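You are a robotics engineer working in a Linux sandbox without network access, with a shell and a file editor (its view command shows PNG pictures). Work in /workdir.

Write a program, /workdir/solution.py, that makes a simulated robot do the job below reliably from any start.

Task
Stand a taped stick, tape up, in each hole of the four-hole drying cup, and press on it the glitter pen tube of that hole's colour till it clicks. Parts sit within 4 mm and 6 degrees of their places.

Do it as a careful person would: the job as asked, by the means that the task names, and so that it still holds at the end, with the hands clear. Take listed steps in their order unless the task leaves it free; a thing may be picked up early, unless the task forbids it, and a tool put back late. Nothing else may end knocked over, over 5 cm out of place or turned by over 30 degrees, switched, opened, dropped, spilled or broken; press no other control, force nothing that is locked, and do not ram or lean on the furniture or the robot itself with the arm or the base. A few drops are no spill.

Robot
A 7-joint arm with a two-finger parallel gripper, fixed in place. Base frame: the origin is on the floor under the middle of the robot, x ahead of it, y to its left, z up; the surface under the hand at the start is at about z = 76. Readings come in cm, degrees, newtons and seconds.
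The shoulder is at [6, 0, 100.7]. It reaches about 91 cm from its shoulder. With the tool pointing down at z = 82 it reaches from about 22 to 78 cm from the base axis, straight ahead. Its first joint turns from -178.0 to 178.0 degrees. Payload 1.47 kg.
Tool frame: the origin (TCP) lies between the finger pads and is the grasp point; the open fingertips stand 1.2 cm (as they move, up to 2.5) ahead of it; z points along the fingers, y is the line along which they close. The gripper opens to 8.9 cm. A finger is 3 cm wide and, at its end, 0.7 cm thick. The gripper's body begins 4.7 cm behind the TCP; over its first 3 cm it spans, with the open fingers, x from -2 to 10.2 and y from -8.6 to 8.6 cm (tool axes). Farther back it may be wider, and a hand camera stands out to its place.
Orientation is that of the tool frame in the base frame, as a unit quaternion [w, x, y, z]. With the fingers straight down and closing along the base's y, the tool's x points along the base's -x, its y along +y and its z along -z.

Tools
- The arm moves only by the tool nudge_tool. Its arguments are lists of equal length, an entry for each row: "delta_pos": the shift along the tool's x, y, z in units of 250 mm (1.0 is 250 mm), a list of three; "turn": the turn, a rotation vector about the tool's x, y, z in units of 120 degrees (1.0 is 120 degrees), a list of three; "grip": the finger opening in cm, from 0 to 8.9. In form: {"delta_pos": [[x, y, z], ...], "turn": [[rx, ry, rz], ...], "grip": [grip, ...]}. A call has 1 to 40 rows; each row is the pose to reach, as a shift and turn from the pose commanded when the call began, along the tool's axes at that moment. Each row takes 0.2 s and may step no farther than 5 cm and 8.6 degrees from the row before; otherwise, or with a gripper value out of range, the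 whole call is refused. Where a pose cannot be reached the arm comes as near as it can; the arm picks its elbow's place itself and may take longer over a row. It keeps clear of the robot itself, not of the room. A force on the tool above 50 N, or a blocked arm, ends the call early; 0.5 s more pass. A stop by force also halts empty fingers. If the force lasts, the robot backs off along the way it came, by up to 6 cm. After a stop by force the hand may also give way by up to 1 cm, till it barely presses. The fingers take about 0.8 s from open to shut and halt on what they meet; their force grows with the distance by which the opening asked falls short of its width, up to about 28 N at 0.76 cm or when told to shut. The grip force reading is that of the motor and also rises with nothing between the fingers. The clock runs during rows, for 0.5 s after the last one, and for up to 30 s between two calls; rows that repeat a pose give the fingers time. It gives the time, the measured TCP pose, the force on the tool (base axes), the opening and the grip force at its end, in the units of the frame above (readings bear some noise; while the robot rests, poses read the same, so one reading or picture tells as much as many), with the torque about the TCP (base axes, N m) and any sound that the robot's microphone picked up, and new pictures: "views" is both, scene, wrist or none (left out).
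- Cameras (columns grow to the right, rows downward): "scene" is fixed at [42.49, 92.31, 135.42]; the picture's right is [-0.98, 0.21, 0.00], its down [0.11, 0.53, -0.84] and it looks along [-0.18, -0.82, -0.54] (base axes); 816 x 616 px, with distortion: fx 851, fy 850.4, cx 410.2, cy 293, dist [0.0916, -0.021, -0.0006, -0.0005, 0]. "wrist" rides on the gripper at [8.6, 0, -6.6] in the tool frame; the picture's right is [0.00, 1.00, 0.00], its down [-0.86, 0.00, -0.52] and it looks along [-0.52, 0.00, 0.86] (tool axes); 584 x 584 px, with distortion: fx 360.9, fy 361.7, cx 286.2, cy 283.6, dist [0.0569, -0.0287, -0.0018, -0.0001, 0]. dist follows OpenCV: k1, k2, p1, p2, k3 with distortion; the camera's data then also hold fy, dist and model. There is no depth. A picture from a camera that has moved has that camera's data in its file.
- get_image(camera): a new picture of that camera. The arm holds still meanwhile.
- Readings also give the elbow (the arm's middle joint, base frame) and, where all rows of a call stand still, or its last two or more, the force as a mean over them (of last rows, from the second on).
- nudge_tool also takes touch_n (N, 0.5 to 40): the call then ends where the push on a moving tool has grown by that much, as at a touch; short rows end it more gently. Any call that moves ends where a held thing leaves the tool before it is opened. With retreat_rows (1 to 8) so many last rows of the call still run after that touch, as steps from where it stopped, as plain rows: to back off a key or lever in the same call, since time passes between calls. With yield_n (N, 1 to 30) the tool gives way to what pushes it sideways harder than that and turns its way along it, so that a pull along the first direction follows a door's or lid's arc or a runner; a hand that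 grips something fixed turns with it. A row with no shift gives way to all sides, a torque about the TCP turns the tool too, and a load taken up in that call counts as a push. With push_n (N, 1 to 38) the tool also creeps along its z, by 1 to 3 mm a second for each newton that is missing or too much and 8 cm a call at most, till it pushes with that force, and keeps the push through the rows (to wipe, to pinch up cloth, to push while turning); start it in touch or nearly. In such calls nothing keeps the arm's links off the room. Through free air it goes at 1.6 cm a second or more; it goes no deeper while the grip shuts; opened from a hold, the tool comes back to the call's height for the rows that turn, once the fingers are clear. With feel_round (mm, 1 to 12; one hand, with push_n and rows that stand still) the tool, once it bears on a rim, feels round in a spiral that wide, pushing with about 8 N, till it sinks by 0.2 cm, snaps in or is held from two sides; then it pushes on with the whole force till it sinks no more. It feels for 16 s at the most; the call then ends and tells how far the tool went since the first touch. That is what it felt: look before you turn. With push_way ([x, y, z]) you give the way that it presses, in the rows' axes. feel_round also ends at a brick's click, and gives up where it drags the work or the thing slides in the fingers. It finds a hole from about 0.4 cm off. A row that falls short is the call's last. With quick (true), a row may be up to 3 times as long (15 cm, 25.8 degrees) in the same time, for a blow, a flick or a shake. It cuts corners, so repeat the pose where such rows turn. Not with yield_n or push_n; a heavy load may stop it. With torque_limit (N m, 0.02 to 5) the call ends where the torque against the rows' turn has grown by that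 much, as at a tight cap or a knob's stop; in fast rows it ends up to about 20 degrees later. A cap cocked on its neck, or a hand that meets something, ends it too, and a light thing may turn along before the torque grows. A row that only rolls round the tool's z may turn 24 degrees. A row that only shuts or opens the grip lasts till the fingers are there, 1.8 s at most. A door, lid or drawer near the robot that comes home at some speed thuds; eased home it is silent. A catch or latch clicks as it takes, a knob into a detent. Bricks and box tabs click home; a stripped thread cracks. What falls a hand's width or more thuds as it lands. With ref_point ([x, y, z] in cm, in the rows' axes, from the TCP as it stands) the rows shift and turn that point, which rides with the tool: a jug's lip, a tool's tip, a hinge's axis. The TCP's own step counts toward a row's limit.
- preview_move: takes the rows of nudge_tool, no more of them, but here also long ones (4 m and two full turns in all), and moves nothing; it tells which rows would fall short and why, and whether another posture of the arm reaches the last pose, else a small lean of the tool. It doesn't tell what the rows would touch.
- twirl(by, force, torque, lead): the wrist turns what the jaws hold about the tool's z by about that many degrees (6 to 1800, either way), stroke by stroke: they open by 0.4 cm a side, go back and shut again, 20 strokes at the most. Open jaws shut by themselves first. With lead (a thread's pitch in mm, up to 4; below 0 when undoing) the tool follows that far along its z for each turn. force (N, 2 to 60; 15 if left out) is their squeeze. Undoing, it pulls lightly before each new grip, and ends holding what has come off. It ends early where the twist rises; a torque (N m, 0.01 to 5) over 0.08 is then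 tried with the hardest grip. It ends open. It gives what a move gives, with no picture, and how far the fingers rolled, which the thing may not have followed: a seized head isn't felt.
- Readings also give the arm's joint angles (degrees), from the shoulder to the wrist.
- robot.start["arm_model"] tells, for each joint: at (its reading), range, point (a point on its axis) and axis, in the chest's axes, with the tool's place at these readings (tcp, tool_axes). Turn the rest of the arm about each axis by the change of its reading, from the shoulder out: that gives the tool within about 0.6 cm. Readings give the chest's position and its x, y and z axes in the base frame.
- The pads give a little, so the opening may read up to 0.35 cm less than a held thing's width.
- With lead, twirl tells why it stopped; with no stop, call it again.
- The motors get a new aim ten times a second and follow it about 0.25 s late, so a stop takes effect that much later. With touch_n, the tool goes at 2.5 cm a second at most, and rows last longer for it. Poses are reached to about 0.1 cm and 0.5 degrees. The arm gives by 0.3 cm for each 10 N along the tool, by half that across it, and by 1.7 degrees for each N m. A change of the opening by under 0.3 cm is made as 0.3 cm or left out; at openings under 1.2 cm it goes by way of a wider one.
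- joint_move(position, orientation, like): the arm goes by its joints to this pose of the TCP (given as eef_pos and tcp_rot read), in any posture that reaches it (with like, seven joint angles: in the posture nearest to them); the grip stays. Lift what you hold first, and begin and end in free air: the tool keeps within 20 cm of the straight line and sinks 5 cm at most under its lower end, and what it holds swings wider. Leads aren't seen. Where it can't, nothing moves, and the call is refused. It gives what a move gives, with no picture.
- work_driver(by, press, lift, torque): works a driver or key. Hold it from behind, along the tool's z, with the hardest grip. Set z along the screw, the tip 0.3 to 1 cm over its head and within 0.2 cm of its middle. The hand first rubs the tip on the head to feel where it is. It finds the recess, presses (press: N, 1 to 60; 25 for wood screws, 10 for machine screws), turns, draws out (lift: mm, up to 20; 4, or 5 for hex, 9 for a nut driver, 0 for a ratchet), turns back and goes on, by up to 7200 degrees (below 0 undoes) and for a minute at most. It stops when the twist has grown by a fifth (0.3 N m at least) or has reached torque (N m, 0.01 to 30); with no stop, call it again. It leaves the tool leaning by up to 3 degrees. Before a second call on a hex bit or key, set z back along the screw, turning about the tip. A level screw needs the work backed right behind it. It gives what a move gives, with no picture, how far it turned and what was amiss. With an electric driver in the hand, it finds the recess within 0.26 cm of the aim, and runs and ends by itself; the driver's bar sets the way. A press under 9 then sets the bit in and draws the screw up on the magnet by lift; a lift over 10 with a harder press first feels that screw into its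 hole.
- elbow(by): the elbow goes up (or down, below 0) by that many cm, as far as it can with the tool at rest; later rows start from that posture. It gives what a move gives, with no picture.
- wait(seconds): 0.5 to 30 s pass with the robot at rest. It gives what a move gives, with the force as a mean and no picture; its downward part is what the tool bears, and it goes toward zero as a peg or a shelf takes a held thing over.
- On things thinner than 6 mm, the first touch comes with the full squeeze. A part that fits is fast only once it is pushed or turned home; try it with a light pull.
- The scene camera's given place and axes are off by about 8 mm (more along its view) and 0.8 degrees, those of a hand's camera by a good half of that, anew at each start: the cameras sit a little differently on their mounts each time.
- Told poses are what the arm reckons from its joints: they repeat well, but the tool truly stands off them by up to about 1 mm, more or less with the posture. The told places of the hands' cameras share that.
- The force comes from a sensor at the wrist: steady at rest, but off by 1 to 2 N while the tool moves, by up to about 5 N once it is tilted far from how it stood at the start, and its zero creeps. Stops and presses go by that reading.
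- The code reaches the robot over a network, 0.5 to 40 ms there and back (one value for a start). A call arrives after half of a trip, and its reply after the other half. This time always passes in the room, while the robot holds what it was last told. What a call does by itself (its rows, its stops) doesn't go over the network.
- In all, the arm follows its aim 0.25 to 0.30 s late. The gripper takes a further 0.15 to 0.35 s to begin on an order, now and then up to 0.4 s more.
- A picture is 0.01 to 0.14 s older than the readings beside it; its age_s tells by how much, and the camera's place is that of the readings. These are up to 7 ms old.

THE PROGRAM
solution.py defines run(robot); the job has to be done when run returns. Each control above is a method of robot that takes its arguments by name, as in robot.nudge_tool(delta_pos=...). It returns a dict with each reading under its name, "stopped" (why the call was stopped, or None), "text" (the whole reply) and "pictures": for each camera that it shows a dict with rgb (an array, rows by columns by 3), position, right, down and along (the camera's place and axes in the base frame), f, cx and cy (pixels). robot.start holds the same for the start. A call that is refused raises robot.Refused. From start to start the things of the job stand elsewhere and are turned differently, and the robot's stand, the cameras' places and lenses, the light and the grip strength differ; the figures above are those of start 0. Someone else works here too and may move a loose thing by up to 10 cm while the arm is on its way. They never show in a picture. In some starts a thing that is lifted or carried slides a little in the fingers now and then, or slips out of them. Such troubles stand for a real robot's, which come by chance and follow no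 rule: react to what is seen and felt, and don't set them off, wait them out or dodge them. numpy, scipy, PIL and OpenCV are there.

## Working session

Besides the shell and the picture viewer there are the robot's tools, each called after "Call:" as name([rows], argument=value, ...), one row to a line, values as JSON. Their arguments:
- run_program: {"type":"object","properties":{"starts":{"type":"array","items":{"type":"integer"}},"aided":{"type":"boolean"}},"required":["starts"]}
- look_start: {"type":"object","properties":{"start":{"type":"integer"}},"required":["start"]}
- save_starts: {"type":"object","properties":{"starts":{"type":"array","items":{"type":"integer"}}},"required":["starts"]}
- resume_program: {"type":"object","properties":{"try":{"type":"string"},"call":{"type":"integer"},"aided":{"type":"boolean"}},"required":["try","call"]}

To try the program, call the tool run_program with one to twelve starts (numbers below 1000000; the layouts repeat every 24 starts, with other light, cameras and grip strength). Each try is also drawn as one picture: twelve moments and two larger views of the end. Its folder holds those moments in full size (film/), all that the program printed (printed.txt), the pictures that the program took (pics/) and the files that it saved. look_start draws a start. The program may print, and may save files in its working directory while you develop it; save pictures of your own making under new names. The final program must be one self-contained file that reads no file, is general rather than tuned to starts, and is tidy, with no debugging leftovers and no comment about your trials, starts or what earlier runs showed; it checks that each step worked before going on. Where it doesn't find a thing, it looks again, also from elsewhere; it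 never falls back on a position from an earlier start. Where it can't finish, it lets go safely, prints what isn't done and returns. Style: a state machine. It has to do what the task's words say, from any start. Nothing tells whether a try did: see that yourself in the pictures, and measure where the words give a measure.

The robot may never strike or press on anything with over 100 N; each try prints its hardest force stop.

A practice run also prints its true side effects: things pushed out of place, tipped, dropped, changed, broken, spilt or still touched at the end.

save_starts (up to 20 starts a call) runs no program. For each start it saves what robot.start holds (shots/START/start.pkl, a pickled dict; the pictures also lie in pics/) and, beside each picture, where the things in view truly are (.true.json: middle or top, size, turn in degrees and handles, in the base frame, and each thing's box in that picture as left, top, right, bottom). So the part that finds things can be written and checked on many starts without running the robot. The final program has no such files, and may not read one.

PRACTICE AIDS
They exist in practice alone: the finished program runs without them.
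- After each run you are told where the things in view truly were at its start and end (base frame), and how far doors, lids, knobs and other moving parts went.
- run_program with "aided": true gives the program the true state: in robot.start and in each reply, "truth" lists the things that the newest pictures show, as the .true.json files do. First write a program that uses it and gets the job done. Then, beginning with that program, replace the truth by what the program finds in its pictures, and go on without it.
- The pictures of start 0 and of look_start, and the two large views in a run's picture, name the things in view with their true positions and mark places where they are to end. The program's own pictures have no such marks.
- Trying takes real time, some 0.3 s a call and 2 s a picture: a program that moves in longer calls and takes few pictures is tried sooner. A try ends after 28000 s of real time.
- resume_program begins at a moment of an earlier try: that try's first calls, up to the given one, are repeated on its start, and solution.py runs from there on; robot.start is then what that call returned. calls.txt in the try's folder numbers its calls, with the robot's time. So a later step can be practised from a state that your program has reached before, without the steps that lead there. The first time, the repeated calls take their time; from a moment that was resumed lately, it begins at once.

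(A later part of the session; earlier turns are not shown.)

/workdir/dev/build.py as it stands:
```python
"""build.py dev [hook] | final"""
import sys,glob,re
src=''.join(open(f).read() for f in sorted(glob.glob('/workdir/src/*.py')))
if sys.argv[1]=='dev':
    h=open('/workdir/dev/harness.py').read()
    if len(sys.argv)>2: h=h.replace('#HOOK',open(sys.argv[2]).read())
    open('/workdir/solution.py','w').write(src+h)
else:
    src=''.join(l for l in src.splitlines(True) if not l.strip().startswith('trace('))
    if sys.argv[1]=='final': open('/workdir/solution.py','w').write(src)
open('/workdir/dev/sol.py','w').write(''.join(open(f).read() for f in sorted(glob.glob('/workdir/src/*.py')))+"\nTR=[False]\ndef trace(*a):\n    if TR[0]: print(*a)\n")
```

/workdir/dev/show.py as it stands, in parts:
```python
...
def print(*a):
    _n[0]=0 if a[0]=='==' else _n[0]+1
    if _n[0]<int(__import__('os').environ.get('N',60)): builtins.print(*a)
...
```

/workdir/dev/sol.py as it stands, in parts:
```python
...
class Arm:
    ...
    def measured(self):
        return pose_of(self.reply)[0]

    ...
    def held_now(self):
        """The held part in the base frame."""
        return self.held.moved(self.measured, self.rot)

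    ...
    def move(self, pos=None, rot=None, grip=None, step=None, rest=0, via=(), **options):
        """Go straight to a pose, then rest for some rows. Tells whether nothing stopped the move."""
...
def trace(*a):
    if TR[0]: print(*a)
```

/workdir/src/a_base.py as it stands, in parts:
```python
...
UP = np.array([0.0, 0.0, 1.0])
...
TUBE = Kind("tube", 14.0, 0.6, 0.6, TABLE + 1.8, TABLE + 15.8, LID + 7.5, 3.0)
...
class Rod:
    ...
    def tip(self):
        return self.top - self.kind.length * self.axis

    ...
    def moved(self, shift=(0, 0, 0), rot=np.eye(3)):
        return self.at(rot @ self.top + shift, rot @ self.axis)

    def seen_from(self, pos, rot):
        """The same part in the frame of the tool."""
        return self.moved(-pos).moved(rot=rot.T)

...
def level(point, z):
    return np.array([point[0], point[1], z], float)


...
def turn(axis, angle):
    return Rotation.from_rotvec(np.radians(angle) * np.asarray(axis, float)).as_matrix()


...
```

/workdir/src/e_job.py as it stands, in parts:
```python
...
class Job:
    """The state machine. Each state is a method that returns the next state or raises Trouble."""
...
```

Call:
run_program(starts=[38,40,66,4,67,69,70,71], aided=true)

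```text
start 38: the program ran to its end; ended at 456 s after 293 calls; force stops 0; side effects: none; picture: runs/019_start38/film.png
truly, at the start (base frame, cm): four-hole drying cup middle [55.9, 31.5, 81.6], turned 50.0 degrees; taped stick middle [36.1, 45.8, 84.8], turned -33.0 degrees; taped stick middle [39.6, 43.5, 84.8], turned -33.0 degrees; taped stick middle [43.1, 41.2, 84.8], turned -33.0 degrees; taped stick middle [46.6, 38.9, 84.8], turned -33.0 degrees; glitter pen tube middle [73.8, 15.2, 84.8], turned -70.0 degrees; glitter pen tube middle [70.9, 23.1, 84.8], turned -70.0 degrees; glitter pen tube middle [75.2, 11.2, 84.8], turned -70.0 degrees; glitter pen tube middle [72.3, 19.1, 84.8], turned -70.0 degrees; stick block middle [41.3, 42.3, 77.8], turned -33.0 degrees
truly, at the end (base frame, cm): four-hole drying cup middle [55.9, 31.5, 81.6], turned 50.0 degrees; taped stick middle [53.0, 31.2, 86.4], turned -70.0 degrees; taped stick middle [56.2, 28.7, 86.4], turned -86.0 degrees; taped stick middle [55.6, 34.3, 86.4], turned -75.0 degrees; taped stick middle [58.8, 31.7, 86.4], turned -74.0 degrees; glitter pen tube middle [53.0, 31.2, 98.7], turned -76.0 degrees; glitter pen tube middle [55.6, 34.3, 98.7], turned -6.0 degrees; glitter pen tube middle [58.8, 31.7, 98.7], turned -48.0 degrees; glitter pen tube middle [56.2, 28.7, 98.7], turned -11.0 degrees; peg block middle [73.1, 17.2, 78.3], turned -71.0 degrees
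truly, parts that move: scale tare button slides from 0 (shut) to 2 (open) mm: -0 at the start, -0 to -0 on the way, -0 at the end
All four sticks stand in the cup, each with its tube on.

start 40: the program ran to its end; ended at 448 s after 292 calls; force stops 0; side effects: none; picture: runs/019_start40/film.png
truly, at the start (base frame, cm): four-hole drying cup middle [55.9, 39.7, 81.6], turned -7.0 degrees; taped stick middle [32.7, 50.9, 84.8], turned -40.0 degrees; taped stick middle [35.9, 48.2, 84.8], turned -40.0 degrees; taped stick middle [39.1, 45.5, 84.8], turned -40.0 degrees; taped stick middle [42.3, 42.7, 84.8], turned -40.0 degrees; glitter pen tube middle [72.3, 24.3, 84.8], turned -26.0 degrees; glitter pen tube middle [64.7, 28.0, 84.8], turned -26.0 degrees; glitter pen tube middle [76.0, 22.4, 84.8], turned -26.0 degrees; glitter pen tube middle [68.5, 26.2, 84.8], turned -26.0 degrees; stick block middle [37.5, 46.8, 77.8], turned -40.0 degrees
truly, at the end (base frame, cm): four-hole drying cup middle [56.0, 39.7, 81.6], turned -7.0 degrees; taped stick middle [53.6, 37.9, 86.4], turned -62.0 degrees; taped stick middle [54.1, 41.9, 86.4], turned -87.0 degrees; taped stick middle [57.7, 37.4, 86.4], turned -73.0 degrees; taped stick middle [58.2, 41.4, 86.4], turned -66.0 degrees; glitter pen tube middle [54.1, 41.9, 98.7], turned 55.0 degrees; glitter pen tube middle [58.2, 41.4, 98.7], turned 5.0 degrees; glitter pen tube middle [57.7, 37.4, 98.7], turned 23.0 degrees; glitter pen tube middle [53.7, 37.8, 98.7], turned 5.0 degrees; peg block middle [70.4, 25.2, 78.3], turned -26.0 degrees
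truly, parts that move: scale tare button slides from 0 (shut) to 2 (open) mm: -0 at the start, -0 to -0 on the way, -0 at the end
All four sticks stand in the cup, each with its tube on.

start 66: the program ran to its end; ended at 453 s after 292 calls; force stops 0; side effects: none; picture: runs/019_start66/film.png
truly, at the start (base frame, cm): four-hole drying cup middle [48.2, 47.8, 81.6], turned -84.0 degrees; taped stick middle [25.6, 58.0, 84.8], turned -42.0 degrees; taped stick middle [28.7, 55.2, 84.8], turned -42.0 degrees; taped stick middle [31.9, 52.4, 84.8], turned -42.0 degrees; taped stick middle [35.0, 49.6, 84.8], turned -42.0 degrees; glitter pen tube middle [64.5, 27.8, 84.8], turned -36.0 degrees; glitter pen tube middle [57.7, 32.7, 84.8], turned -36.0 degrees; glitter pen tube middle [67.9, 25.3, 84.8], turned -36.0 degrees; glitter pen tube middle [61.1, 30.3, 84.8], turned -36.0 degrees; stick block middle [30.3, 53.8, 77.8], turned -42.0 degrees
truly, at the end (base frame, cm): four-hole drying cup middle [48.2, 47.8, 81.6], turned -84.0 degrees; taped stick middle [46.3, 45.5, 86.5], turned -64.0 degrees; taped stick middle [45.8, 49.6, 86.4], turned -72.0 degrees; taped stick middle [50.4, 45.9, 86.4], turned -95.0 degrees; taped stick middle [49.9, 50.1, 86.4], turned -67.0 degrees; glitter pen tube middle [49.9, 50.1, 98.7], turned 48.0 degrees; glitter pen tube middle [50.4, 45.9, 98.7], turned 5.0 degrees; glitter pen tube middle [46.4, 45.6, 98.7], turned -25.0 degrees; peg block middle [62.8, 29.0, 78.3], turned -36.0 degrees; tile coaster middle [71.4, 48.1, 76.4], turned -41.0 degrees
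truly, parts that move: scale tare button slides from 0 (shut) to 2 (open) mm: -0 at the start, -0 to -0 on the way, -0 at the end
All four sticks stand in the cup, each with its tube on.

start 4: the program ran to its end; ended at 445 s after 288 calls; force stops 0; side effects: none; picture: runs/019_start4/film.png
truly, at the start (base frame, cm): four-hole drying cup middle [58.0, 39.8, 81.6], turned 106.0 degrees; taped stick middle [36.5, 51.2, 84.8], turned -24.0 degrees; taped stick middle [40.4, 49.5, 84.8], turned -24.0 degrees; taped stick middle [44.2, 47.8, 84.8], turned -24.0 degrees; taped stick middle [48.1, 46.1, 84.8], turned -24.0 degrees; glitter pen tube middle [64.9, 17.4, 84.8], turned -65.0 degrees; glitter pen tube middle [61.3, 25.0, 84.8], turned -65.0 degrees; glitter pen tube middle [66.7, 13.6, 84.8], turned -65.0 degrees; glitter pen tube middle [63.1, 21.2, 84.8], turned -65.0 degrees; stick block middle [42.3, 48.7, 77.8], turned -24.0 degrees
truly, at the end (base frame, cm): four-hole drying cup middle [58.0, 39.8, 81.6], turned 106.0 degrees; taped stick middle [56.5, 37.2, 86.4], turned -45.0 degrees; taped stick middle [55.4, 41.1, 86.4], turned -69.0 degrees; taped stick middle [60.5, 38.4, 86.4], turned -85.0 degrees; taped stick middle [59.3, 42.3, 86.4], turned -76.0 degrees; glitter pen tube middle [56.6, 37.3, 98.7], turned 17.0 degrees; glitter pen tube middle [55.4, 41.1, 98.7], turned -49.0 degrees; glitter pen tube middle [59.3, 42.3, 98.7], turned -113.0 degrees; glitter pen tube middle [60.5, 38.4, 98.7], turned -95.0 degrees; peg block middle [64.1, 19.2, 78.3], turned -65.0 degrees
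truly, parts that move: scale tare button slides from 0 (shut) to 2 (open) mm: -0 at the start, -0 to -0 on the way, -0 at the end
All four sticks stand in the cup, each with its tube on.

start 67: the program ran to its end; ended at 436 s after 291 calls; force stops 0; side effects: none; picture: runs/019_start67/film.png
truly, at the start (base frame, cm): four-hole drying cup middle [44.8, 43.3, 81.6], turned 166.0 degrees; taped stick middle [32.1, 64.5, 84.8], turned -60.0 degrees; taped stick middle [34.2, 60.9, 84.8], turned -60.0 degrees; taped stick middle [36.3, 57.2, 84.8], turned -60.0 degrees; taped stick middle [38.4, 53.6, 84.8], turned -60.0 degrees; glitter pen tube middle [61.2, 27.1, 84.8], turned -37.0 degrees; glitter pen tube middle [54.4, 32.1, 84.8], turned -37.0 degrees; glitter pen tube middle [64.5, 24.6, 84.8], turned -37.0 degrees; glitter pen tube middle [57.8, 29.6, 84.8], turned -37.0 degrees; peg block middle [59.5, 28.4, 78.3], turned -37.0 degrees; stick block middle [35.2, 59.1, 77.8], turned -60.0 degrees; wooden coaster middle [59.4, 53.0, 76.4], turned -50.0 degrees; tile coaster middle [67.9, 44.5, 76.4], turned -41.0 degrees
truly, at the end (base frame, cm): four-hole drying cup middle [44.8, 43.3, 81.6], turned 166.0 degrees; taped stick middle [42.3, 41.7, 86.4], turned -81.0 degrees; taped stick middle [43.3, 45.7, 86.4], turned -105.0 degrees; taped stick middle [46.3, 40.7, 86.4], turned -77.0 degrees; taped stick middle [47.3, 44.7, 86.4], turned -50.0 degrees; glitter pen tube middle [46.3, 40.7, 98.7], turned -24.0 degrees; glitter pen tube middle [42.3, 41.7, 98.7], turned -21.0 degrees; glitter pen tube middle [43.3, 45.7, 98.7], turned -68.0 degrees; glitter pen tube middle [47.3, 44.7, 98.7], turned 42.0 degrees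; peg block middle [59.4, 28.3, 78.3], turned -36.0 degrees; tile coaster middle [67.9, 44.5, 76.4], turned -41.0 degrees
truly, parts that move: scale tare button slides from 0 (shut) to 2 (open) mm: -0 at the start, -0 to -0 on the way, -0 at the end
All four sticks stand in the cup, each with its tube on.

start 69: the program ran to its end; ended at 435 s after 288 calls; force stops 0; side effects: none; picture: runs/019_start69/film.png
truly, at the start (base frame, cm): four-hole drying cup middle [45.3, 48.9, 81.6], turned 113.0 degrees; taped stick middle [32.1, 68.0, 84.8], turned -69.0 degrees; taped stick middle [33.6, 64.1, 84.8], turned -69.0 degrees; taped stick middle [35.1, 60.2, 84.8], turned -69.0 degrees; taped stick middle [36.6, 56.3, 84.8], turned -69.0 degrees; glitter pen tube middle [55.3, 30.6, 84.8], turned -34.0 degrees; glitter pen tube middle [48.3, 35.3, 84.8], turned -34.0 degrees; glitter pen tube middle [58.7, 28.2, 84.8], turned -34.0 degrees; glitter pen tube middle [51.8, 33.0, 84.8], turned -34.0 degrees
truly, at the end (base frame, cm): four-hole drying cup middle [45.3, 48.9, 81.6], turned 113.0 degrees; taped stick middle [42.5, 49.9, 86.4], turned -130.0 degrees; taped stick middle [44.2, 46.2, 86.4], turned -86.0 degrees; taped stick middle [46.3, 51.6, 86.4], turned -125.0 degrees; taped stick middle [48.0, 47.9, 86.4], turned -83.0 degrees; glitter pen tube middle [44.3, 46.2, 98.7], turned -17.0 degrees; glitter pen tube middle [42.5, 49.9, 98.7], turned 7.0 degrees; glitter pen tube middle [46.3, 51.6, 98.7], turned -99.0 degrees; glitter pen tube middle [48.0, 47.9, 98.7], turned 68.0 degrees; peg block middle [53.5, 31.7, 78.3], turned -34.0 degrees; tile coaster middle [67.9, 51.6, 76.4], turned -41.0 degrees
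truly, parts that move: scale tare button slides from 0 (shut) to 2 (open) mm: -0 at the start, -0 to -0 on the way, -0 at the end
All four sticks stand in the cup, each with its tube on.

start 70: the program ran to its end; ended at 442 s after 289 calls; force stops 0; side effects: none; picture: runs/019_start70/film.png
truly, at the start (base frame, cm): four-hole drying cup middle [60.4, 40.5, 81.6], turned -116.0 degrees; taped stick middle [44.0, 56.1, 84.8], turned -27.0 degrees; taped stick middle [47.7, 54.2, 84.8], turned -27.0 degrees; taped stick middle [51.4, 52.3, 84.8], turned -27.0 degrees; taped stick middle [55.2, 50.4, 84.8], turned -27.0 degrees; glitter pen tube middle [70.4, 20.8, 84.8], turned -21.0 degrees; glitter pen tube middle [62.6, 23.9, 84.8], turned -21.0 degrees; glitter pen tube middle [74.3, 19.3, 84.8], turned -21.0 degrees; glitter pen tube middle [66.5, 22.3, 84.8], turned -21.0 degrees; peg block middle [68.4, 21.6, 78.3], turned -21.0 degrees
truly, at the end (base frame, cm): four-hole drying cup middle [60.4, 40.5, 81.6], turned -116.0 degrees; taped stick middle [57.7, 39.5, 86.4], turned -45.0 degrees; taped stick middle [59.4, 43.2, 86.4], turned -99.0 degrees; taped stick middle [61.3, 37.8, 86.4], turned -87.0 degrees; taped stick middle [63.1, 41.4, 86.4], turned -82.0 degrees; glitter pen tube middle [63.1, 41.4, 98.7], turned 27.0 degrees; glitter pen tube middle [61.3, 37.8, 98.7], turned 6.0 degrees; glitter pen tube middle [57.7, 39.5, 98.7], turned 0.0 degrees; glitter pen tube middle [59.4, 43.2, 98.7], turned -77.0 degrees; peg block middle [68.4, 21.6, 78.3], turned -21.0 degrees
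truly, parts that move: scale tare button slides from 0 (shut) to 2 (open) mm: -0 at the start, -0 to -0 on the way, -0 at the end
All four sticks stand in the cup, each with its tube on.

start 71: the program ran to its end; ended at 439 s after 290 calls; force stops 0; side effects: none; picture: runs/019_start71/film.png
truly, at the start (base frame, cm): four-hole drying cup middle [50.8, 43.9, 81.6], turned -24.0 degrees; taped stick middle [35.5, 61.4, 84.8], turned -16.0 degrees; taped stick middle [39.5, 60.3, 84.8], turned -16.0 degrees; taped stick middle [43.5, 59.1, 84.8], turned -16.0 degrees; taped stick middle [47.6, 57.9, 84.8], turned -16.0 degrees; glitter pen tube middle [63.0, 29.3, 84.8], turned -27.0 degrees; glitter pen tube middle [55.5, 33.1, 84.8], turned -27.0 degrees; glitter pen tube middle [66.7, 27.4, 84.8], turned -27.0 degrees; glitter pen tube middle [59.3, 31.2, 84.8], turned -27.0 degrees
truly, at the end (base frame, cm): four-hole drying cup middle [50.8, 43.9, 81.6], turned -24.0 degrees; taped stick middle [48.0, 42.8, 86.4], turned -34.0 degrees; taped stick middle [49.6, 46.5, 86.4], turned -120.0 degrees; taped stick middle [51.8, 41.2, 86.4], turned -77.0 degrees; taped stick middle [53.4, 44.9, 86.4], turned -72.0 degrees; glitter pen tube middle [49.6, 46.5, 98.7], turned 38.0 degrees; glitter pen tube middle [53.4, 44.9, 98.7], turned 73.0 degrees; glitter pen tube middle [51.8, 41.1, 98.7], turned 36.0 degrees; glitter pen tube middle [48.0, 42.8, 98.7], turned -12.0 degrees; peg block middle [61.1, 30.2, 78.3], turned -27.0 degrees
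truly, parts that move: scale tare button slides from 0 (shut) to 2 (open) mm: -0 at the start, -0 to -0 on the way, -0 at the end
All four sticks stand in the cup, each with its tube on.
```

```bash
cd /workdir && grep -h " tip " runs/019_*/out.txt | tr -d '[]' | awk 'NR%2==1{print $3,$4,$5}' | python -c "
import sys,numpy as np; a=np.loadtxt(sys.stdin); print(len(a),np.percentile(a,[0,10,50,90,100],axis=0).T)"; grep -h " slide " runs/019_*/out.txt | awk '{print $3,$4}' | sort -n | sed -n '1p;$p'; grep -hc "probe" runs/019_*/out.txt | tr '\n' ' '; cat > dev/hook_slide.py <<'E'
# practice only: the part sits otherwise in the fingers than believed
_rng = np.random.default_rng(int(abs(_time.time() * 1000)) % 2 ** 31)
_seen = {}; _close, _insert = Job.close_on, Job.insert
def _close_on(self, rod):
    arm = self.arm
    if self.task in _seen or not rod.upright: return _close(self, rod)
    mode = _rng.choice(['early', 'early', 'late', 'late', 'swing', 'both']); depth = rod.top[2] - arm.measured[2]
    s = 0 if mode == 'swing' else _rng.uniform(1.0, depth + 2.0); th = _rng.choice([-1, 1]) * _rng.uniform(3, 10) if mode in ('swing', 'both') else 0
    _seen[self.task] = [mode, s]; trace('HOOK', mode, s, th, depth)
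    belief = rod.seen_from(arm.measured, arm.rot); at = (arm.pos, arm.rot)
    arm.move(arm.pos + s * UP, step=1.0)
    if th:
        R = turn(arm.rot[:, 1], th); pv = level(rod.top, min(arm.pos[2] - 1.1, rod.top[2] - .4)); arm.move(pv + R @ (arm.pos - pv), R @ arm.rot)
    _close(self, rod)
    if mode != 'late': arm.held = belief; self.put_at = at
def _ins(self):
    e = _seen.get(self.task)
    if e and e[0] == 'late':
        e[0] = 'done'; arm = self.arm
        arm.move(arm.pos - min(e[1], max(arm.held_now().tip[2] - TUBE.mouth - .3, 0)) * UP); arm.held = arm.held.moved(e[1] * arm.held.axis)
    return _insert(self)
Job.close_on, Job.insert = _close_on, _ins
E
python dev/build.py dev dev/hook_slide.py
```

```text
64 [[-0.26  -0.14  -0.02   0.1    0.14 ]
 [-0.03  -0.021  0.03   0.09   0.12 ]
 [ 0.38   0.48   0.585  0.867  1.06 ]]
-0.57 False
1.26 False
8 8 8 8 8 8 8 8 
```

Call:
run_program(starts=[72,73,74], aided=true)

```text
start 72: the program ran to its end; ended at 397 s after 307 calls; force stops 0; side effects: none; picture: runs/020_start72/film.png
truly, at the start (base frame, cm): four-hole drying cup middle [39.3, 40.4, 81.6], turned -112.0 degrees; taped stick middle [17.6, 50.7, 84.8], turned -46.0 degrees; taped stick middle [20.5, 47.7, 84.8], turned -46.0 degrees; taped stick middle [23.5, 44.7, 84.8], turned -46.0 degrees; taped stick middle [26.4, 41.6, 84.8], turned -46.0 degrees; glitter pen tube middle [50.6, 23.3, 84.8], turned -33.0 degrees; glitter pen tube middle [43.6, 27.8, 84.8], turned -33.0 degrees; glitter pen tube middle [54.2, 21.0, 84.8], turned -33.0 degrees; glitter pen tube middle [47.1, 25.5, 84.8], turned -33.0 degrees; peg block middle [48.9, 24.4, 78.3], turned -33.0 degrees
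truly, at the end (base frame, cm): four-hole drying cup middle [39.3, 40.4, 81.6], turned -112.0 degrees; taped stick middle [17.6, 50.7, 84.8], turned -46.0 degrees; taped stick middle [20.5, 47.7, 84.8], turned -46.0 degrees; taped stick middle [23.5, 44.7, 84.8], turned -46.0 degrees; taped stick middle [49.2, 41.3, 82.1], turned -73.0 degrees; glitter pen tube middle [50.6, 23.3, 84.8], turned -33.0 degrees; glitter pen tube middle [43.6, 27.8, 84.8], turned -33.0 degrees; glitter pen tube middle [54.2, 21.0, 84.8], turned -33.0 degrees; glitter pen tube middle [47.1, 25.5, 84.8], turned -33.0 degrees; wooden coaster middle [55.9, 49.5, 76.4], turned -50.0 degrees; peg block middle [48.9, 24.4, 78.3], turned -33.0 degrees; stick block middle [22.0, 46.2, 77.8], turned -46.0 degrees; tile coaster middle [64.3, 41.0, 76.4], turned -41.0 degrees
truly, parts that move: scale tare button slides from 0 (shut) to 2 (open) mm: -0 at the start, -0 to -0 on the way, -0 at the end
INSERT: the part has slid down in the fingers
INSERT: the part did not go in
INSERT: the part did not go in
INSERT: the part did not go in
INSERT: the part did not go in
INSERT: the part did not go in
PUT_DOWN: there is no clear way for the hand
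PUT_DOWN: there is no clear way for the hand
PUT_DOWN: there is no clear way for the hand
Not done: stick of the red hole, stick of the orange hole, stick of the yellow hole, stick of the teal hole, tube of the red hole, tube of the orange hole, tube of the yellow hole, tube of the teal hole

start 73: the program ran to its end; ended at 593 s after 416 calls; force stops 0; side effects: none; picture: runs/020_start73/film.png
truly, at the start (base frame, cm): four-hole drying cup middle [45.3, 29.7, 81.6], turned -100.0 degrees; taped stick middle [28.4, 46.9, 84.8], turned -56.0 degrees; taped stick middle [30.8, 43.4, 84.8], turned -56.0 degrees; taped stick middle [33.1, 39.9, 84.8], turned -56.0 degrees; taped stick middle [35.5, 36.5, 84.8], turned -56.0 degrees; glitter pen tube middle [64.4, 14.2, 84.8], turned -21.0 degrees; glitter pen tube middle [56.5, 17.3, 84.8], turned -21.0 degrees; glitter pen tube middle [68.3, 12.7, 84.8], turned -21.0 degrees; glitter pen tube middle [60.5, 15.7, 84.8], turned -21.0 degrees; stick block middle [32.0, 41.7, 77.8], turned -56.0 degrees
truly, at the end (base frame, cm): four-hole drying cup middle [45.3, 29.7, 81.6], turned -100.0 degrees; taped stick middle [42.9, 28.0, 86.4], turned -39.0 degrees; taped stick middle [43.6, 32.0, 86.4], turned -27.0 degrees; taped stick middle [47.0, 27.3, 86.4], turned -76.0 degrees; taped stick middle [47.6, 31.3, 86.4], turned -68.0 degrees; glitter pen tube middle [47.6, 31.3, 98.7], turned 78.0 degrees; glitter pen tube middle [47.0, 27.3, 98.7], turned -50.0 degrees; glitter pen tube middle [42.9, 28.0, 98.7], turned 19.0 degrees; glitter pen tube middle [43.6, 32.0, 98.7], turned -26.0 degrees; peg block middle [62.3, 14.9, 78.3], turned -21.0 degrees
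truly, parts that move: scale tare button slides from 0 (shut) to 2 (open) mm: -0 at the start, -0 to -0 on the way, -0 at the end
The part has shifted in the fingers.
The part has shifted in the fingers.
The part has shifted in the fingers.
INSERT: the part has slid down in the fingers
The part has shifted in the fingers.
INSERT: the part has slid down in the fingers
The part has shifted in the fingers.
INSERT: the part did not go in
The part has shifted in the fingers.
The part has shifted in the fingers.
INSERT: the part did not go in
INSERT: the part did not go in
INSERT: the part has slid down in the fingers
The part has shifted in the fingers.
All four sticks stand in the cup, each with its tube on.

start 74: the program ran to its end; ended at 566 s after 395 calls; force stops 0; side effects: none; picture: runs/020_start74/film.png
truly, at the start (base frame, cm): four-hole drying cup middle [49.1, 33.6, 81.6], turned 13.0 degrees; taped stick middle [36.2, 53.9, 84.8], turned -71.0 degrees; taped stick middle [37.6, 49.9, 84.8], turned -71.0 degrees; taped stick middle [39.0, 45.9, 84.8], turned -71.0 degrees; taped stick middle [40.4, 42.0, 84.8], turned -71.0 degrees; glitter pen tube middle [65.5, 19.2, 84.8], turned -68.0 degrees; glitter pen tube middle [62.3, 27.0, 84.8], turned -68.0 degrees; glitter pen tube middle [67.1, 15.3, 84.8], turned -68.0 degrees; glitter pen tube middle [63.9, 23.1, 84.8], turned -68.0 degrees; stick block middle [38.3, 47.9, 77.8], turned -71.0 degrees
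truly, at the end (base frame, cm): four-hole drying cup middle [49.1, 33.6, 81.6], turned 13.0 degrees; taped stick middle [46.6, 35.1, 86.4], turned -46.0 degrees; taped stick middle [47.5, 31.2, 86.4], turned -98.0 degrees; taped stick middle [50.6, 36.0, 86.4], turned -87.0 degrees; taped stick middle [51.5, 32.1, 86.4], turned -86.0 degrees; glitter pen tube middle [46.6, 35.1, 98.7], turned -12.0 degrees; glitter pen tube middle [50.6, 36.0, 98.7], turned 18.0 degrees; glitter pen tube middle [51.5, 32.1, 98.7], turned -1.0 degrees; glitter pen tube middle [47.5, 31.1, 98.7], turned -7.0 degrees; peg block middle [64.8, 21.2, 78.3], turned -68.0 degrees
truly, parts that move: scale tare button slides from 0 (shut) to 2 (open) mm: -0 at the start, -0 to -0 on the way, -0 at the end
The part has shifted in the fingers.
INSERT: the part did not go in
The part has shifted in the fingers.
INSERT: the part did not go in
The part has shifted in the fingers.
INSERT: the part did not go in
The part has shifted in the fingers.
INSERT: the part has slid down in the fingers
INSERT: the part has slid down in the fingers
INSERT: the part has slid down in the fingers
The part has shifted in the fingers.
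All four sticks stand in the cup, each with its tube on.
```

```bash
cd /workdir && cat > dev/hs.sh <<'E'
#!/bin/bash
for d in "$@"; do echo "== $d"; grep -h "HOOK\|TROUBLE\|inserted\|slide\|pressed False\|EVENT\|ERROR\|STATE PICK" $d/out.txt | awk '{ if($2=="STATE"){printf "\n%s %s%s ",$1,$4,$5} else if($2=="inserted"){printf "| in %s %s ",substr($3,1,1),$4} else if($2=="slide"){printf "s%s%s ",$3,($4=="True"?"T":"")} else {$1=""; printf "%s; ",substr($0,1,48)} }' | cut -c1-330; echo; done
E
chmod +x dev/hs.sh; dev/hs.sh runs/020_*
```

```text
== runs/020_start72

33 ('stick','teal')  HOOK both 1.57 6.11 3.06; s0.00 s-0.00 | in T 10.52  TROUBLE the part has slid down in the fingers; s0.00 s0.00 | in T 9.00 | in T 9.00 | in T 8.98 | in T 8.96 | in T 8.97 | in T 8.97 | in T 8.97  TROUBLE the part did not go in; s-0.00 s-0.00 | in T 8.97 | in T 8.99 | in T 8.99 | in T 8.95 | in T 8.98 | in T

== runs/020_start73

33 ('stick','teal')  HOOK swing 0 -5.31 3.03; s7.27 s0.07 s0.22 s0.07 | in T -0.09 
68 ('stick','orange')  HOOK early 1.89 0 2.99; s2.27 s0.30 s-0.10 s-0.10 | in T -0.74 
102 ('stick','yellow')  HOOK both 1.54 -9.27 2.99; s22.11 s0.06 s0.06 s-0.06 | in T 10.29  TROUBLE the part has slid down in the fingers; s-1.67 s-0.07 | in T 0.00 
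148 ('stick','red')  HOOK both 3.67 -8.80 3.05; s28.86 s0.06 s-0.18 s0.06 | in T 12.34  TROUBLE the part has slid down in the fingers; s-3.26 s-0.08 s-0.08 s0.08 | in T -0.03 
197 ('tube','teal')  HOOK late 2.48 0 2.10; s-0.28 s0.10 | in T 2.61  TROUBLE the part did not go in; s2.41 s-0.00 s0.00 s0.00 | in T 0.17 
249 ('tube','yellow')  HOOK early 2.29 0 3.06; s2.62 s0.65 s-0.28 s0.10 | in T 2.05  TROUBLE the part did not go in; s-0.28 s0.10 | in T -0.84 
301 ('tube','orange')  HOOK late 1.95 0 3.05; s0.09 s0.09 | in T 2.05  TROUBLE the part did not go in; s1.10 s0.08 | in T 4.91  TROUBLE the part has slid down in the fingers; s-1.34 s-0.09 | in T 0.12 
360 ('tube','red')  HOOK early 2.15 0 3.03; s1.66 s0.25 s0.09 s0.09 | in T 0.28 

== runs/020_start74

31 ('stick','red')  HOOK early 3.40 0 3.05; s3.19 s0.31 s0.31 s-0.10 | in T -0.08 
64 ('stick','orange')  HOOK late 3.69 0 3.05; s0.32 s-0.11 | in T 3.70 
93 ('stick','yellow')  HOOK late 3.39 0 3.05; s0.32 s-0.10 | in T 3.38 
123 ('stick','teal')  HOOK late 4.79 0 3.08; s0.34 s0.11 | in T 4.76  TROUBLE the part did not go in; s4.11 s0.10 s0.55 s0.11 | in T 0.54 
172 ('tube','orange')  HOOK late 3.85 0 3.03; s-0.11 s0.10 | in T 3.94  TROUBLE the part did not go in; s3.19 s0.70 s0.10 s0.10 | in T 0.07 
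224 ('tube','teal')  HOOK both 2.62 6.95 2.11; s0.00 s-0.00 | in F -1.31  TROUBLE the part did not go in; s-3.81 s-0.11 s0.34 s-0.11 | in T 5.57  TROUBLE the part has slid down in the fingers; s-2.28 s-0.12 | in T 0.14 
286 ('tube','red')  HOOK early 1.63 0 3.10; s1.15 s0.08 | in T 4.62  TROUBLE the part has slid down in the fingers; s-1.33 s0.09 | in T 0.14 
330 ('tube','yellow')  HOOK late 4.98 0 3.10; s0.75 s-0.10 | in T 5.06  TROUBLE the part has slid down in the fingers; s1.64 s0.29 s0.27 s0.10 | in T 1.07 
```

```bash
cd /workdir && wc -l src/*.py && cat src/a_base.py
```

```text
  235 src/a_base.py
  494 src/b_vision.py
  111 src/c_arm.py
  196 src/d_scene.py
  474 src/e_job.py
 1510 total
"""Stand a taped stick in each hole of the drying cup and click the matching glitter tube onto it.

Lengths are in cm, angles in degrees, forces in N, and places in the robot's base frame.
"""
from collections import Counter, namedtuple
from enum import Enum, auto
from functools import partial
from itertools import islice, product

import cv2
import numpy as np
from scipy.optimize import least_squares, linear_sum_assignment
from scipy.spatial.transform import Rotation

# ---------------------------------------------------------------- the robot and the parts

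UP = np.array([0.0, 0.0, 1.0])
SHOULDER = np.array([6.0, 0.0, 100.7])
WRIST_BACK, WRIST_OFFSET, ARM_LENGTH = 24.7, 7.6, 62.5   # wrist joint from the TCP; usable stretch
FOREARM_RADIUS, LOWEST_ELBOW = 6.0, 114.0
USUAL_JOINTS = (-25.0, 0.0, 100.0, 0.0, 75.0, 0.0)       # from the second joint on
FINGERTIP, PAD_HALF = 2.5, 1.55                          # ahead of the TCP when nearly shut; half width
CAMERA_OUT, CAMERA_BACK = 8.6, 6.6                       # the hand's camera from the TCP
WIDE_OPEN = 8.5
LEAN = 25.0                                              # the tool's usual outward lean

TABLE = 76.0
LID = TABLE + 11.2
CUP_RADIUS, HOLE_CIRCLE, RING_RADIUS = 4.7, 2.9, 1.32
BLOCK_HALF = np.array([8.5, 3.5])
PEG_HEIGHT = 2.8
SLOTS = 4.2 * np.array([-1.5, -0.5, 0.5, 1.5])
TAPE_LENGTH = 3.0
ROUNDING = 0.3                                           # of the edge at a part's top
OVERHEAD = TABLE + 37                                    # the empty hand clears everything from here up

RING_HUES = {"red": -2.0, "orange": 19.0, "yellow": 50.0, "teal": 180.0}
TAPE_HUE, WOOD_HUE = -140.0, 35.0

# mouth: the height at which the part's tip starts to go in; depth: how far it goes in from there
Kind = namedtuple("Kind", "name length radius tip_radius block_top stock_top mouth depth")
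STICK = Kind("stick", 16.5, 0.35, 0.3, TABLE + 3.6, TABLE + 17.1, LID, 9.0)
TUBE = Kind("tube", 14.0, 0.6, 0.6, TABLE + 1.8, TABLE + 15.8, LID + 7.5, 3.0)

Task = namedtuple("Task", "kind colour")
TASKS = [Task(kind, colour) for kind in (STICK, TUBE) for colour in RING_HUES]

# How a part sits in the fingers: the angle between the two, how far ahead of the TCP the part
# passes, and how far under its top.
Hold = namedtuple("Hold", "lean ahead down")

# Holds on a standing part, the surest first, each with the room that the hand has to have for it.
TOP_HOLDS = {Hold(LEAN, 0.0, 3.0): 0.3, Hold(LEAN, 0.0, 2.1): 0.3, Hold(LEAN, 0.0, 1.2): 0.15,
             Hold(LEAN, 2.2, 3.2): 0.15, Hold(LEAN, 3.6, 4.4): 0.15}

PICK_LOOKS = [(7, 9), (1, 5)]    # the hand looks at a standing part from so far back and above its top
CUP_LOOKS = (12.0, 8.5)          # a held part is looked at so far from the cup's middle
LAST_LEG = 3.0                   # and comes over its place in a straight line this long
SIDE_APPROACH = 6.0              # the hand comes at a fallen part from so far off
AIM_ERROR, CATCH = 0.3, 0.2      # how far off the aim may be; how near it must be for a part to slip in
MOST_SETBACKS, MOST_PRESSES = 5, 3

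Block = namedtuple("Block", "centre yaw")
Grasp = namedtuple("Grasp", "pos rot width rod")    # rod: the part as it lies once the fingers have shut

# The tool's azimuth, the side of the cup that it comes from, and the tip's height on the way and at its lowest.
Delivery = namedtuple("Delivery", "azimuth side height lowest")


class Trouble(Exception):
    """The step in hand did not go as planned."""


class Rod:
    """A stick or a tube. Its tip is the end that goes in: the bare end or the open end."""

    def __init__(self, kind, top, axis=UP, colour=None, hue=TAPE_HUE):
        self.kind, self.top, self.axis = kind, np.array(top, float), unit(axis)
        self.colour, self.hue = colour, hue

    @property
    def tip(self):
        return self.top - self.kind.length * self.axis

    @property
    def middle(self):
        return self.top - self.kind.length / 2 * self.axis

    @property
    def upright(self):
        return self.axis[2] > np.cos(np.radians(8))

    @property
    def axes(self):
        """A frame with z along the rod and x pointing under it."""
        return turn(UP, bearing(self.axis)) @ turn((0, 1, 0), np.degrees(np.arccos(self.axis[2])))

    def points(self):
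        return np.linspace(self.tip, self.top, 25)

    def at(self, top, axis=UP):
        return Rod(self.kind, top, axis, self.colour, self.hue)

    def moved(self, shift=(0, 0, 0), rot=np.eye(3)):
        return self.at(rot @ self.top + shift, rot @ self.axis)

    def seen_from(self, pos, rot):
        """The same part in the frame of the tool."""
        return self.moved(-pos).moved(rot=rot.T)

    def through(self, tip, top):
        """The same part, laid midway between two points."""
        return self.at((tip + top + self.kind.length * unit(top - tip)) / 2, top - tip)

    def reversed(self):
        return self.at(self.tip, -self.axis)

    def swung(self, angle, down):
        """The same part, turned on the table about a point so far under its top."""
        pivot = self.top - down * self.axis
        return self.moved(-pivot).moved(pivot, turn(UP, angle))

    def grasp(self, hold, roll):
        """The tool's pose for a hold, rolled round the part by an angle."""
        rot = self.axes @ frame(roll, hold.lean)
        return self.top - hold.down * self.axis - hold.ahead * rot[:, 2], rot


# ---------------------------------------------------------------- geometry

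def unit(a):
    return a / np.maximum(np.linalg.norm(a, axis=-1, keepdims=True), 1e-9)


def wrap(angle):
    return (angle + 180.0) % 360.0 - 180.0


def heading(azimuth):
    a = np.radians(azimuth)
    return np.stack([np.cos(a), np.sin(a), np.zeros_like(a)], -1)


def bearing(vector):
    return np.degrees(np.arctan2(vector[..., 1], vector[..., 0]))


def azimuth_of(point):
    return bearing(point - SHOULDER)


def level(point, z):
    return np.array([point[0], point[1], z], float)


def flat_distance(a, b):
    return np.linalg.norm(a[..., :2] - b[..., :2], axis=-1)


def turn(axis, angle):
    return Rotation.from_rotvec(np.radians(angle) * np.asarray(axis, float)).as_matrix()


def frame(azimuth, lean=LEAN):
    """Tool axes for fingers that lean from straight down toward an azimuth, camera on that side."""
    out, s, c = heading(azimuth), np.sin(np.radians(lean)), np.cos(np.radians(lean))
    z, x = s * out - c * UP, c * out + s * UP
    return np.column_stack([x, np.cross(z, x), z])


def twist(pos, rot):
    """How far the tool is turned from facing straight out from the shoulder."""
    return wrap(bearing(rot[:, 1]) + 90 - azimuth_of(pos))


def in_reach(pos, rot):
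    arm = pos - WRIST_BACK * rot[:, 2] - SHOULDER
    along = arm @ rot[:, 2]
    return np.hypot(along, np.linalg.norm(arm - along * rot[:, 2]) - WRIST_OFFSET) <= ARM_LENGTH


def pulled_in(pos, rot):
    """The place itself, or the nearest one toward the robot that the arm reaches."""
    inward = -heading(azimuth_of(pos))
    return next((p for p in pos + np.arange(0, 40, 0.5)[:, None] * inward if in_reach(p, rot)), pos)


def column(pos, rot, z):
    """Poses from a pose straight up to a height, giving way toward the robot where the reach ends."""
    heights = np.linspace(pos[2], z, int((z - pos[2]) / 2.4) + 2)
    return [(pos, rot)] + [(pulled_in(level(pos, height), rot), rot) for height in heights[1:]]


def path(stops, step, turn_step):
    """Closely spaced poses on straight lines through some poses, the first left out."""
    poses = []
    for (p0, r0), (p1, r1) in zip(stops, stops[1:]):
        spin = Rotation.from_matrix(r0.T @ r1).as_rotvec(degrees=True)
        count = int(max(1, np.ceil(np.linalg.norm(p1 - p0) / step), np.ceil(np.linalg.norm(spin) / turn_step)))
        poses += [(p0 + t * (p1 - p0), r0 @ turn(spin, t)) for t in np.arange(1, count + 1) / count]
    return poses


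def grid(centre, half, step, z):
    a = np.arange(-half, half + step / 2, step)
    x, y = np.meshgrid(centre[0] + a, centre[1] + a, indexing="ij")
    return np.stack([x, y, np.full_like(x, z)], -1)


def hand_boxes(width):
    """The hand as boxes (low corner, high corner) in the tool frame; the first eight are the fingers."""
    w = width / 2
    side = [((-PAD_HALF, w, 1.6), (PAD_HALF, w + 0.8, FINGERTIP)),
            ((-PAD_HALF, w, -2.0), (PAD_HALF, w + 1.15, 1.6)),
            ((-PAD_HALF, w, -3.2), (PAD_HALF, w + 2.2, -2.0)),
            ((-1.7, 0.4, -6.0), (1.7, w + 4.3, -3.2))]
    mirrored = [((lo[0], -hi[1], lo[2]), (hi[0], -lo[1], hi[2])) for lo, hi in side]
    body = [((-2.4, -5.8, -16.0), (3.8, 5.8, -4.7)),
            ((-4.7, -2.0, -12.5), (-2.0, 2.0, -6.5)),
            ((3.8, -2.4, -12.0), (10.3, 2.4, -4.7)),
            ((-4.5, -4.5, -19.0), (4.5, 4.5, -12.0)),
            ((-8.0, -8.0, -30.0), (8.0, 8.0, -19.0))]
    return np.array(side + mirrored + body)


def corners(boxes):
    return np.stack([np.stack([boxes[:, i, 0], boxes[:, j, 1], boxes[:, k, 2]], -1)
                     for i, j, k in product((0, 1), repeat=3)], 1)


def distance_to_line(points, a, b):
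    along = np.clip((points - a) @ unit(b - a), 0, np.linalg.norm(b - a))
    return np.linalg.norm(points - a - along[..., None] * unit(b - a), axis=-1)
```

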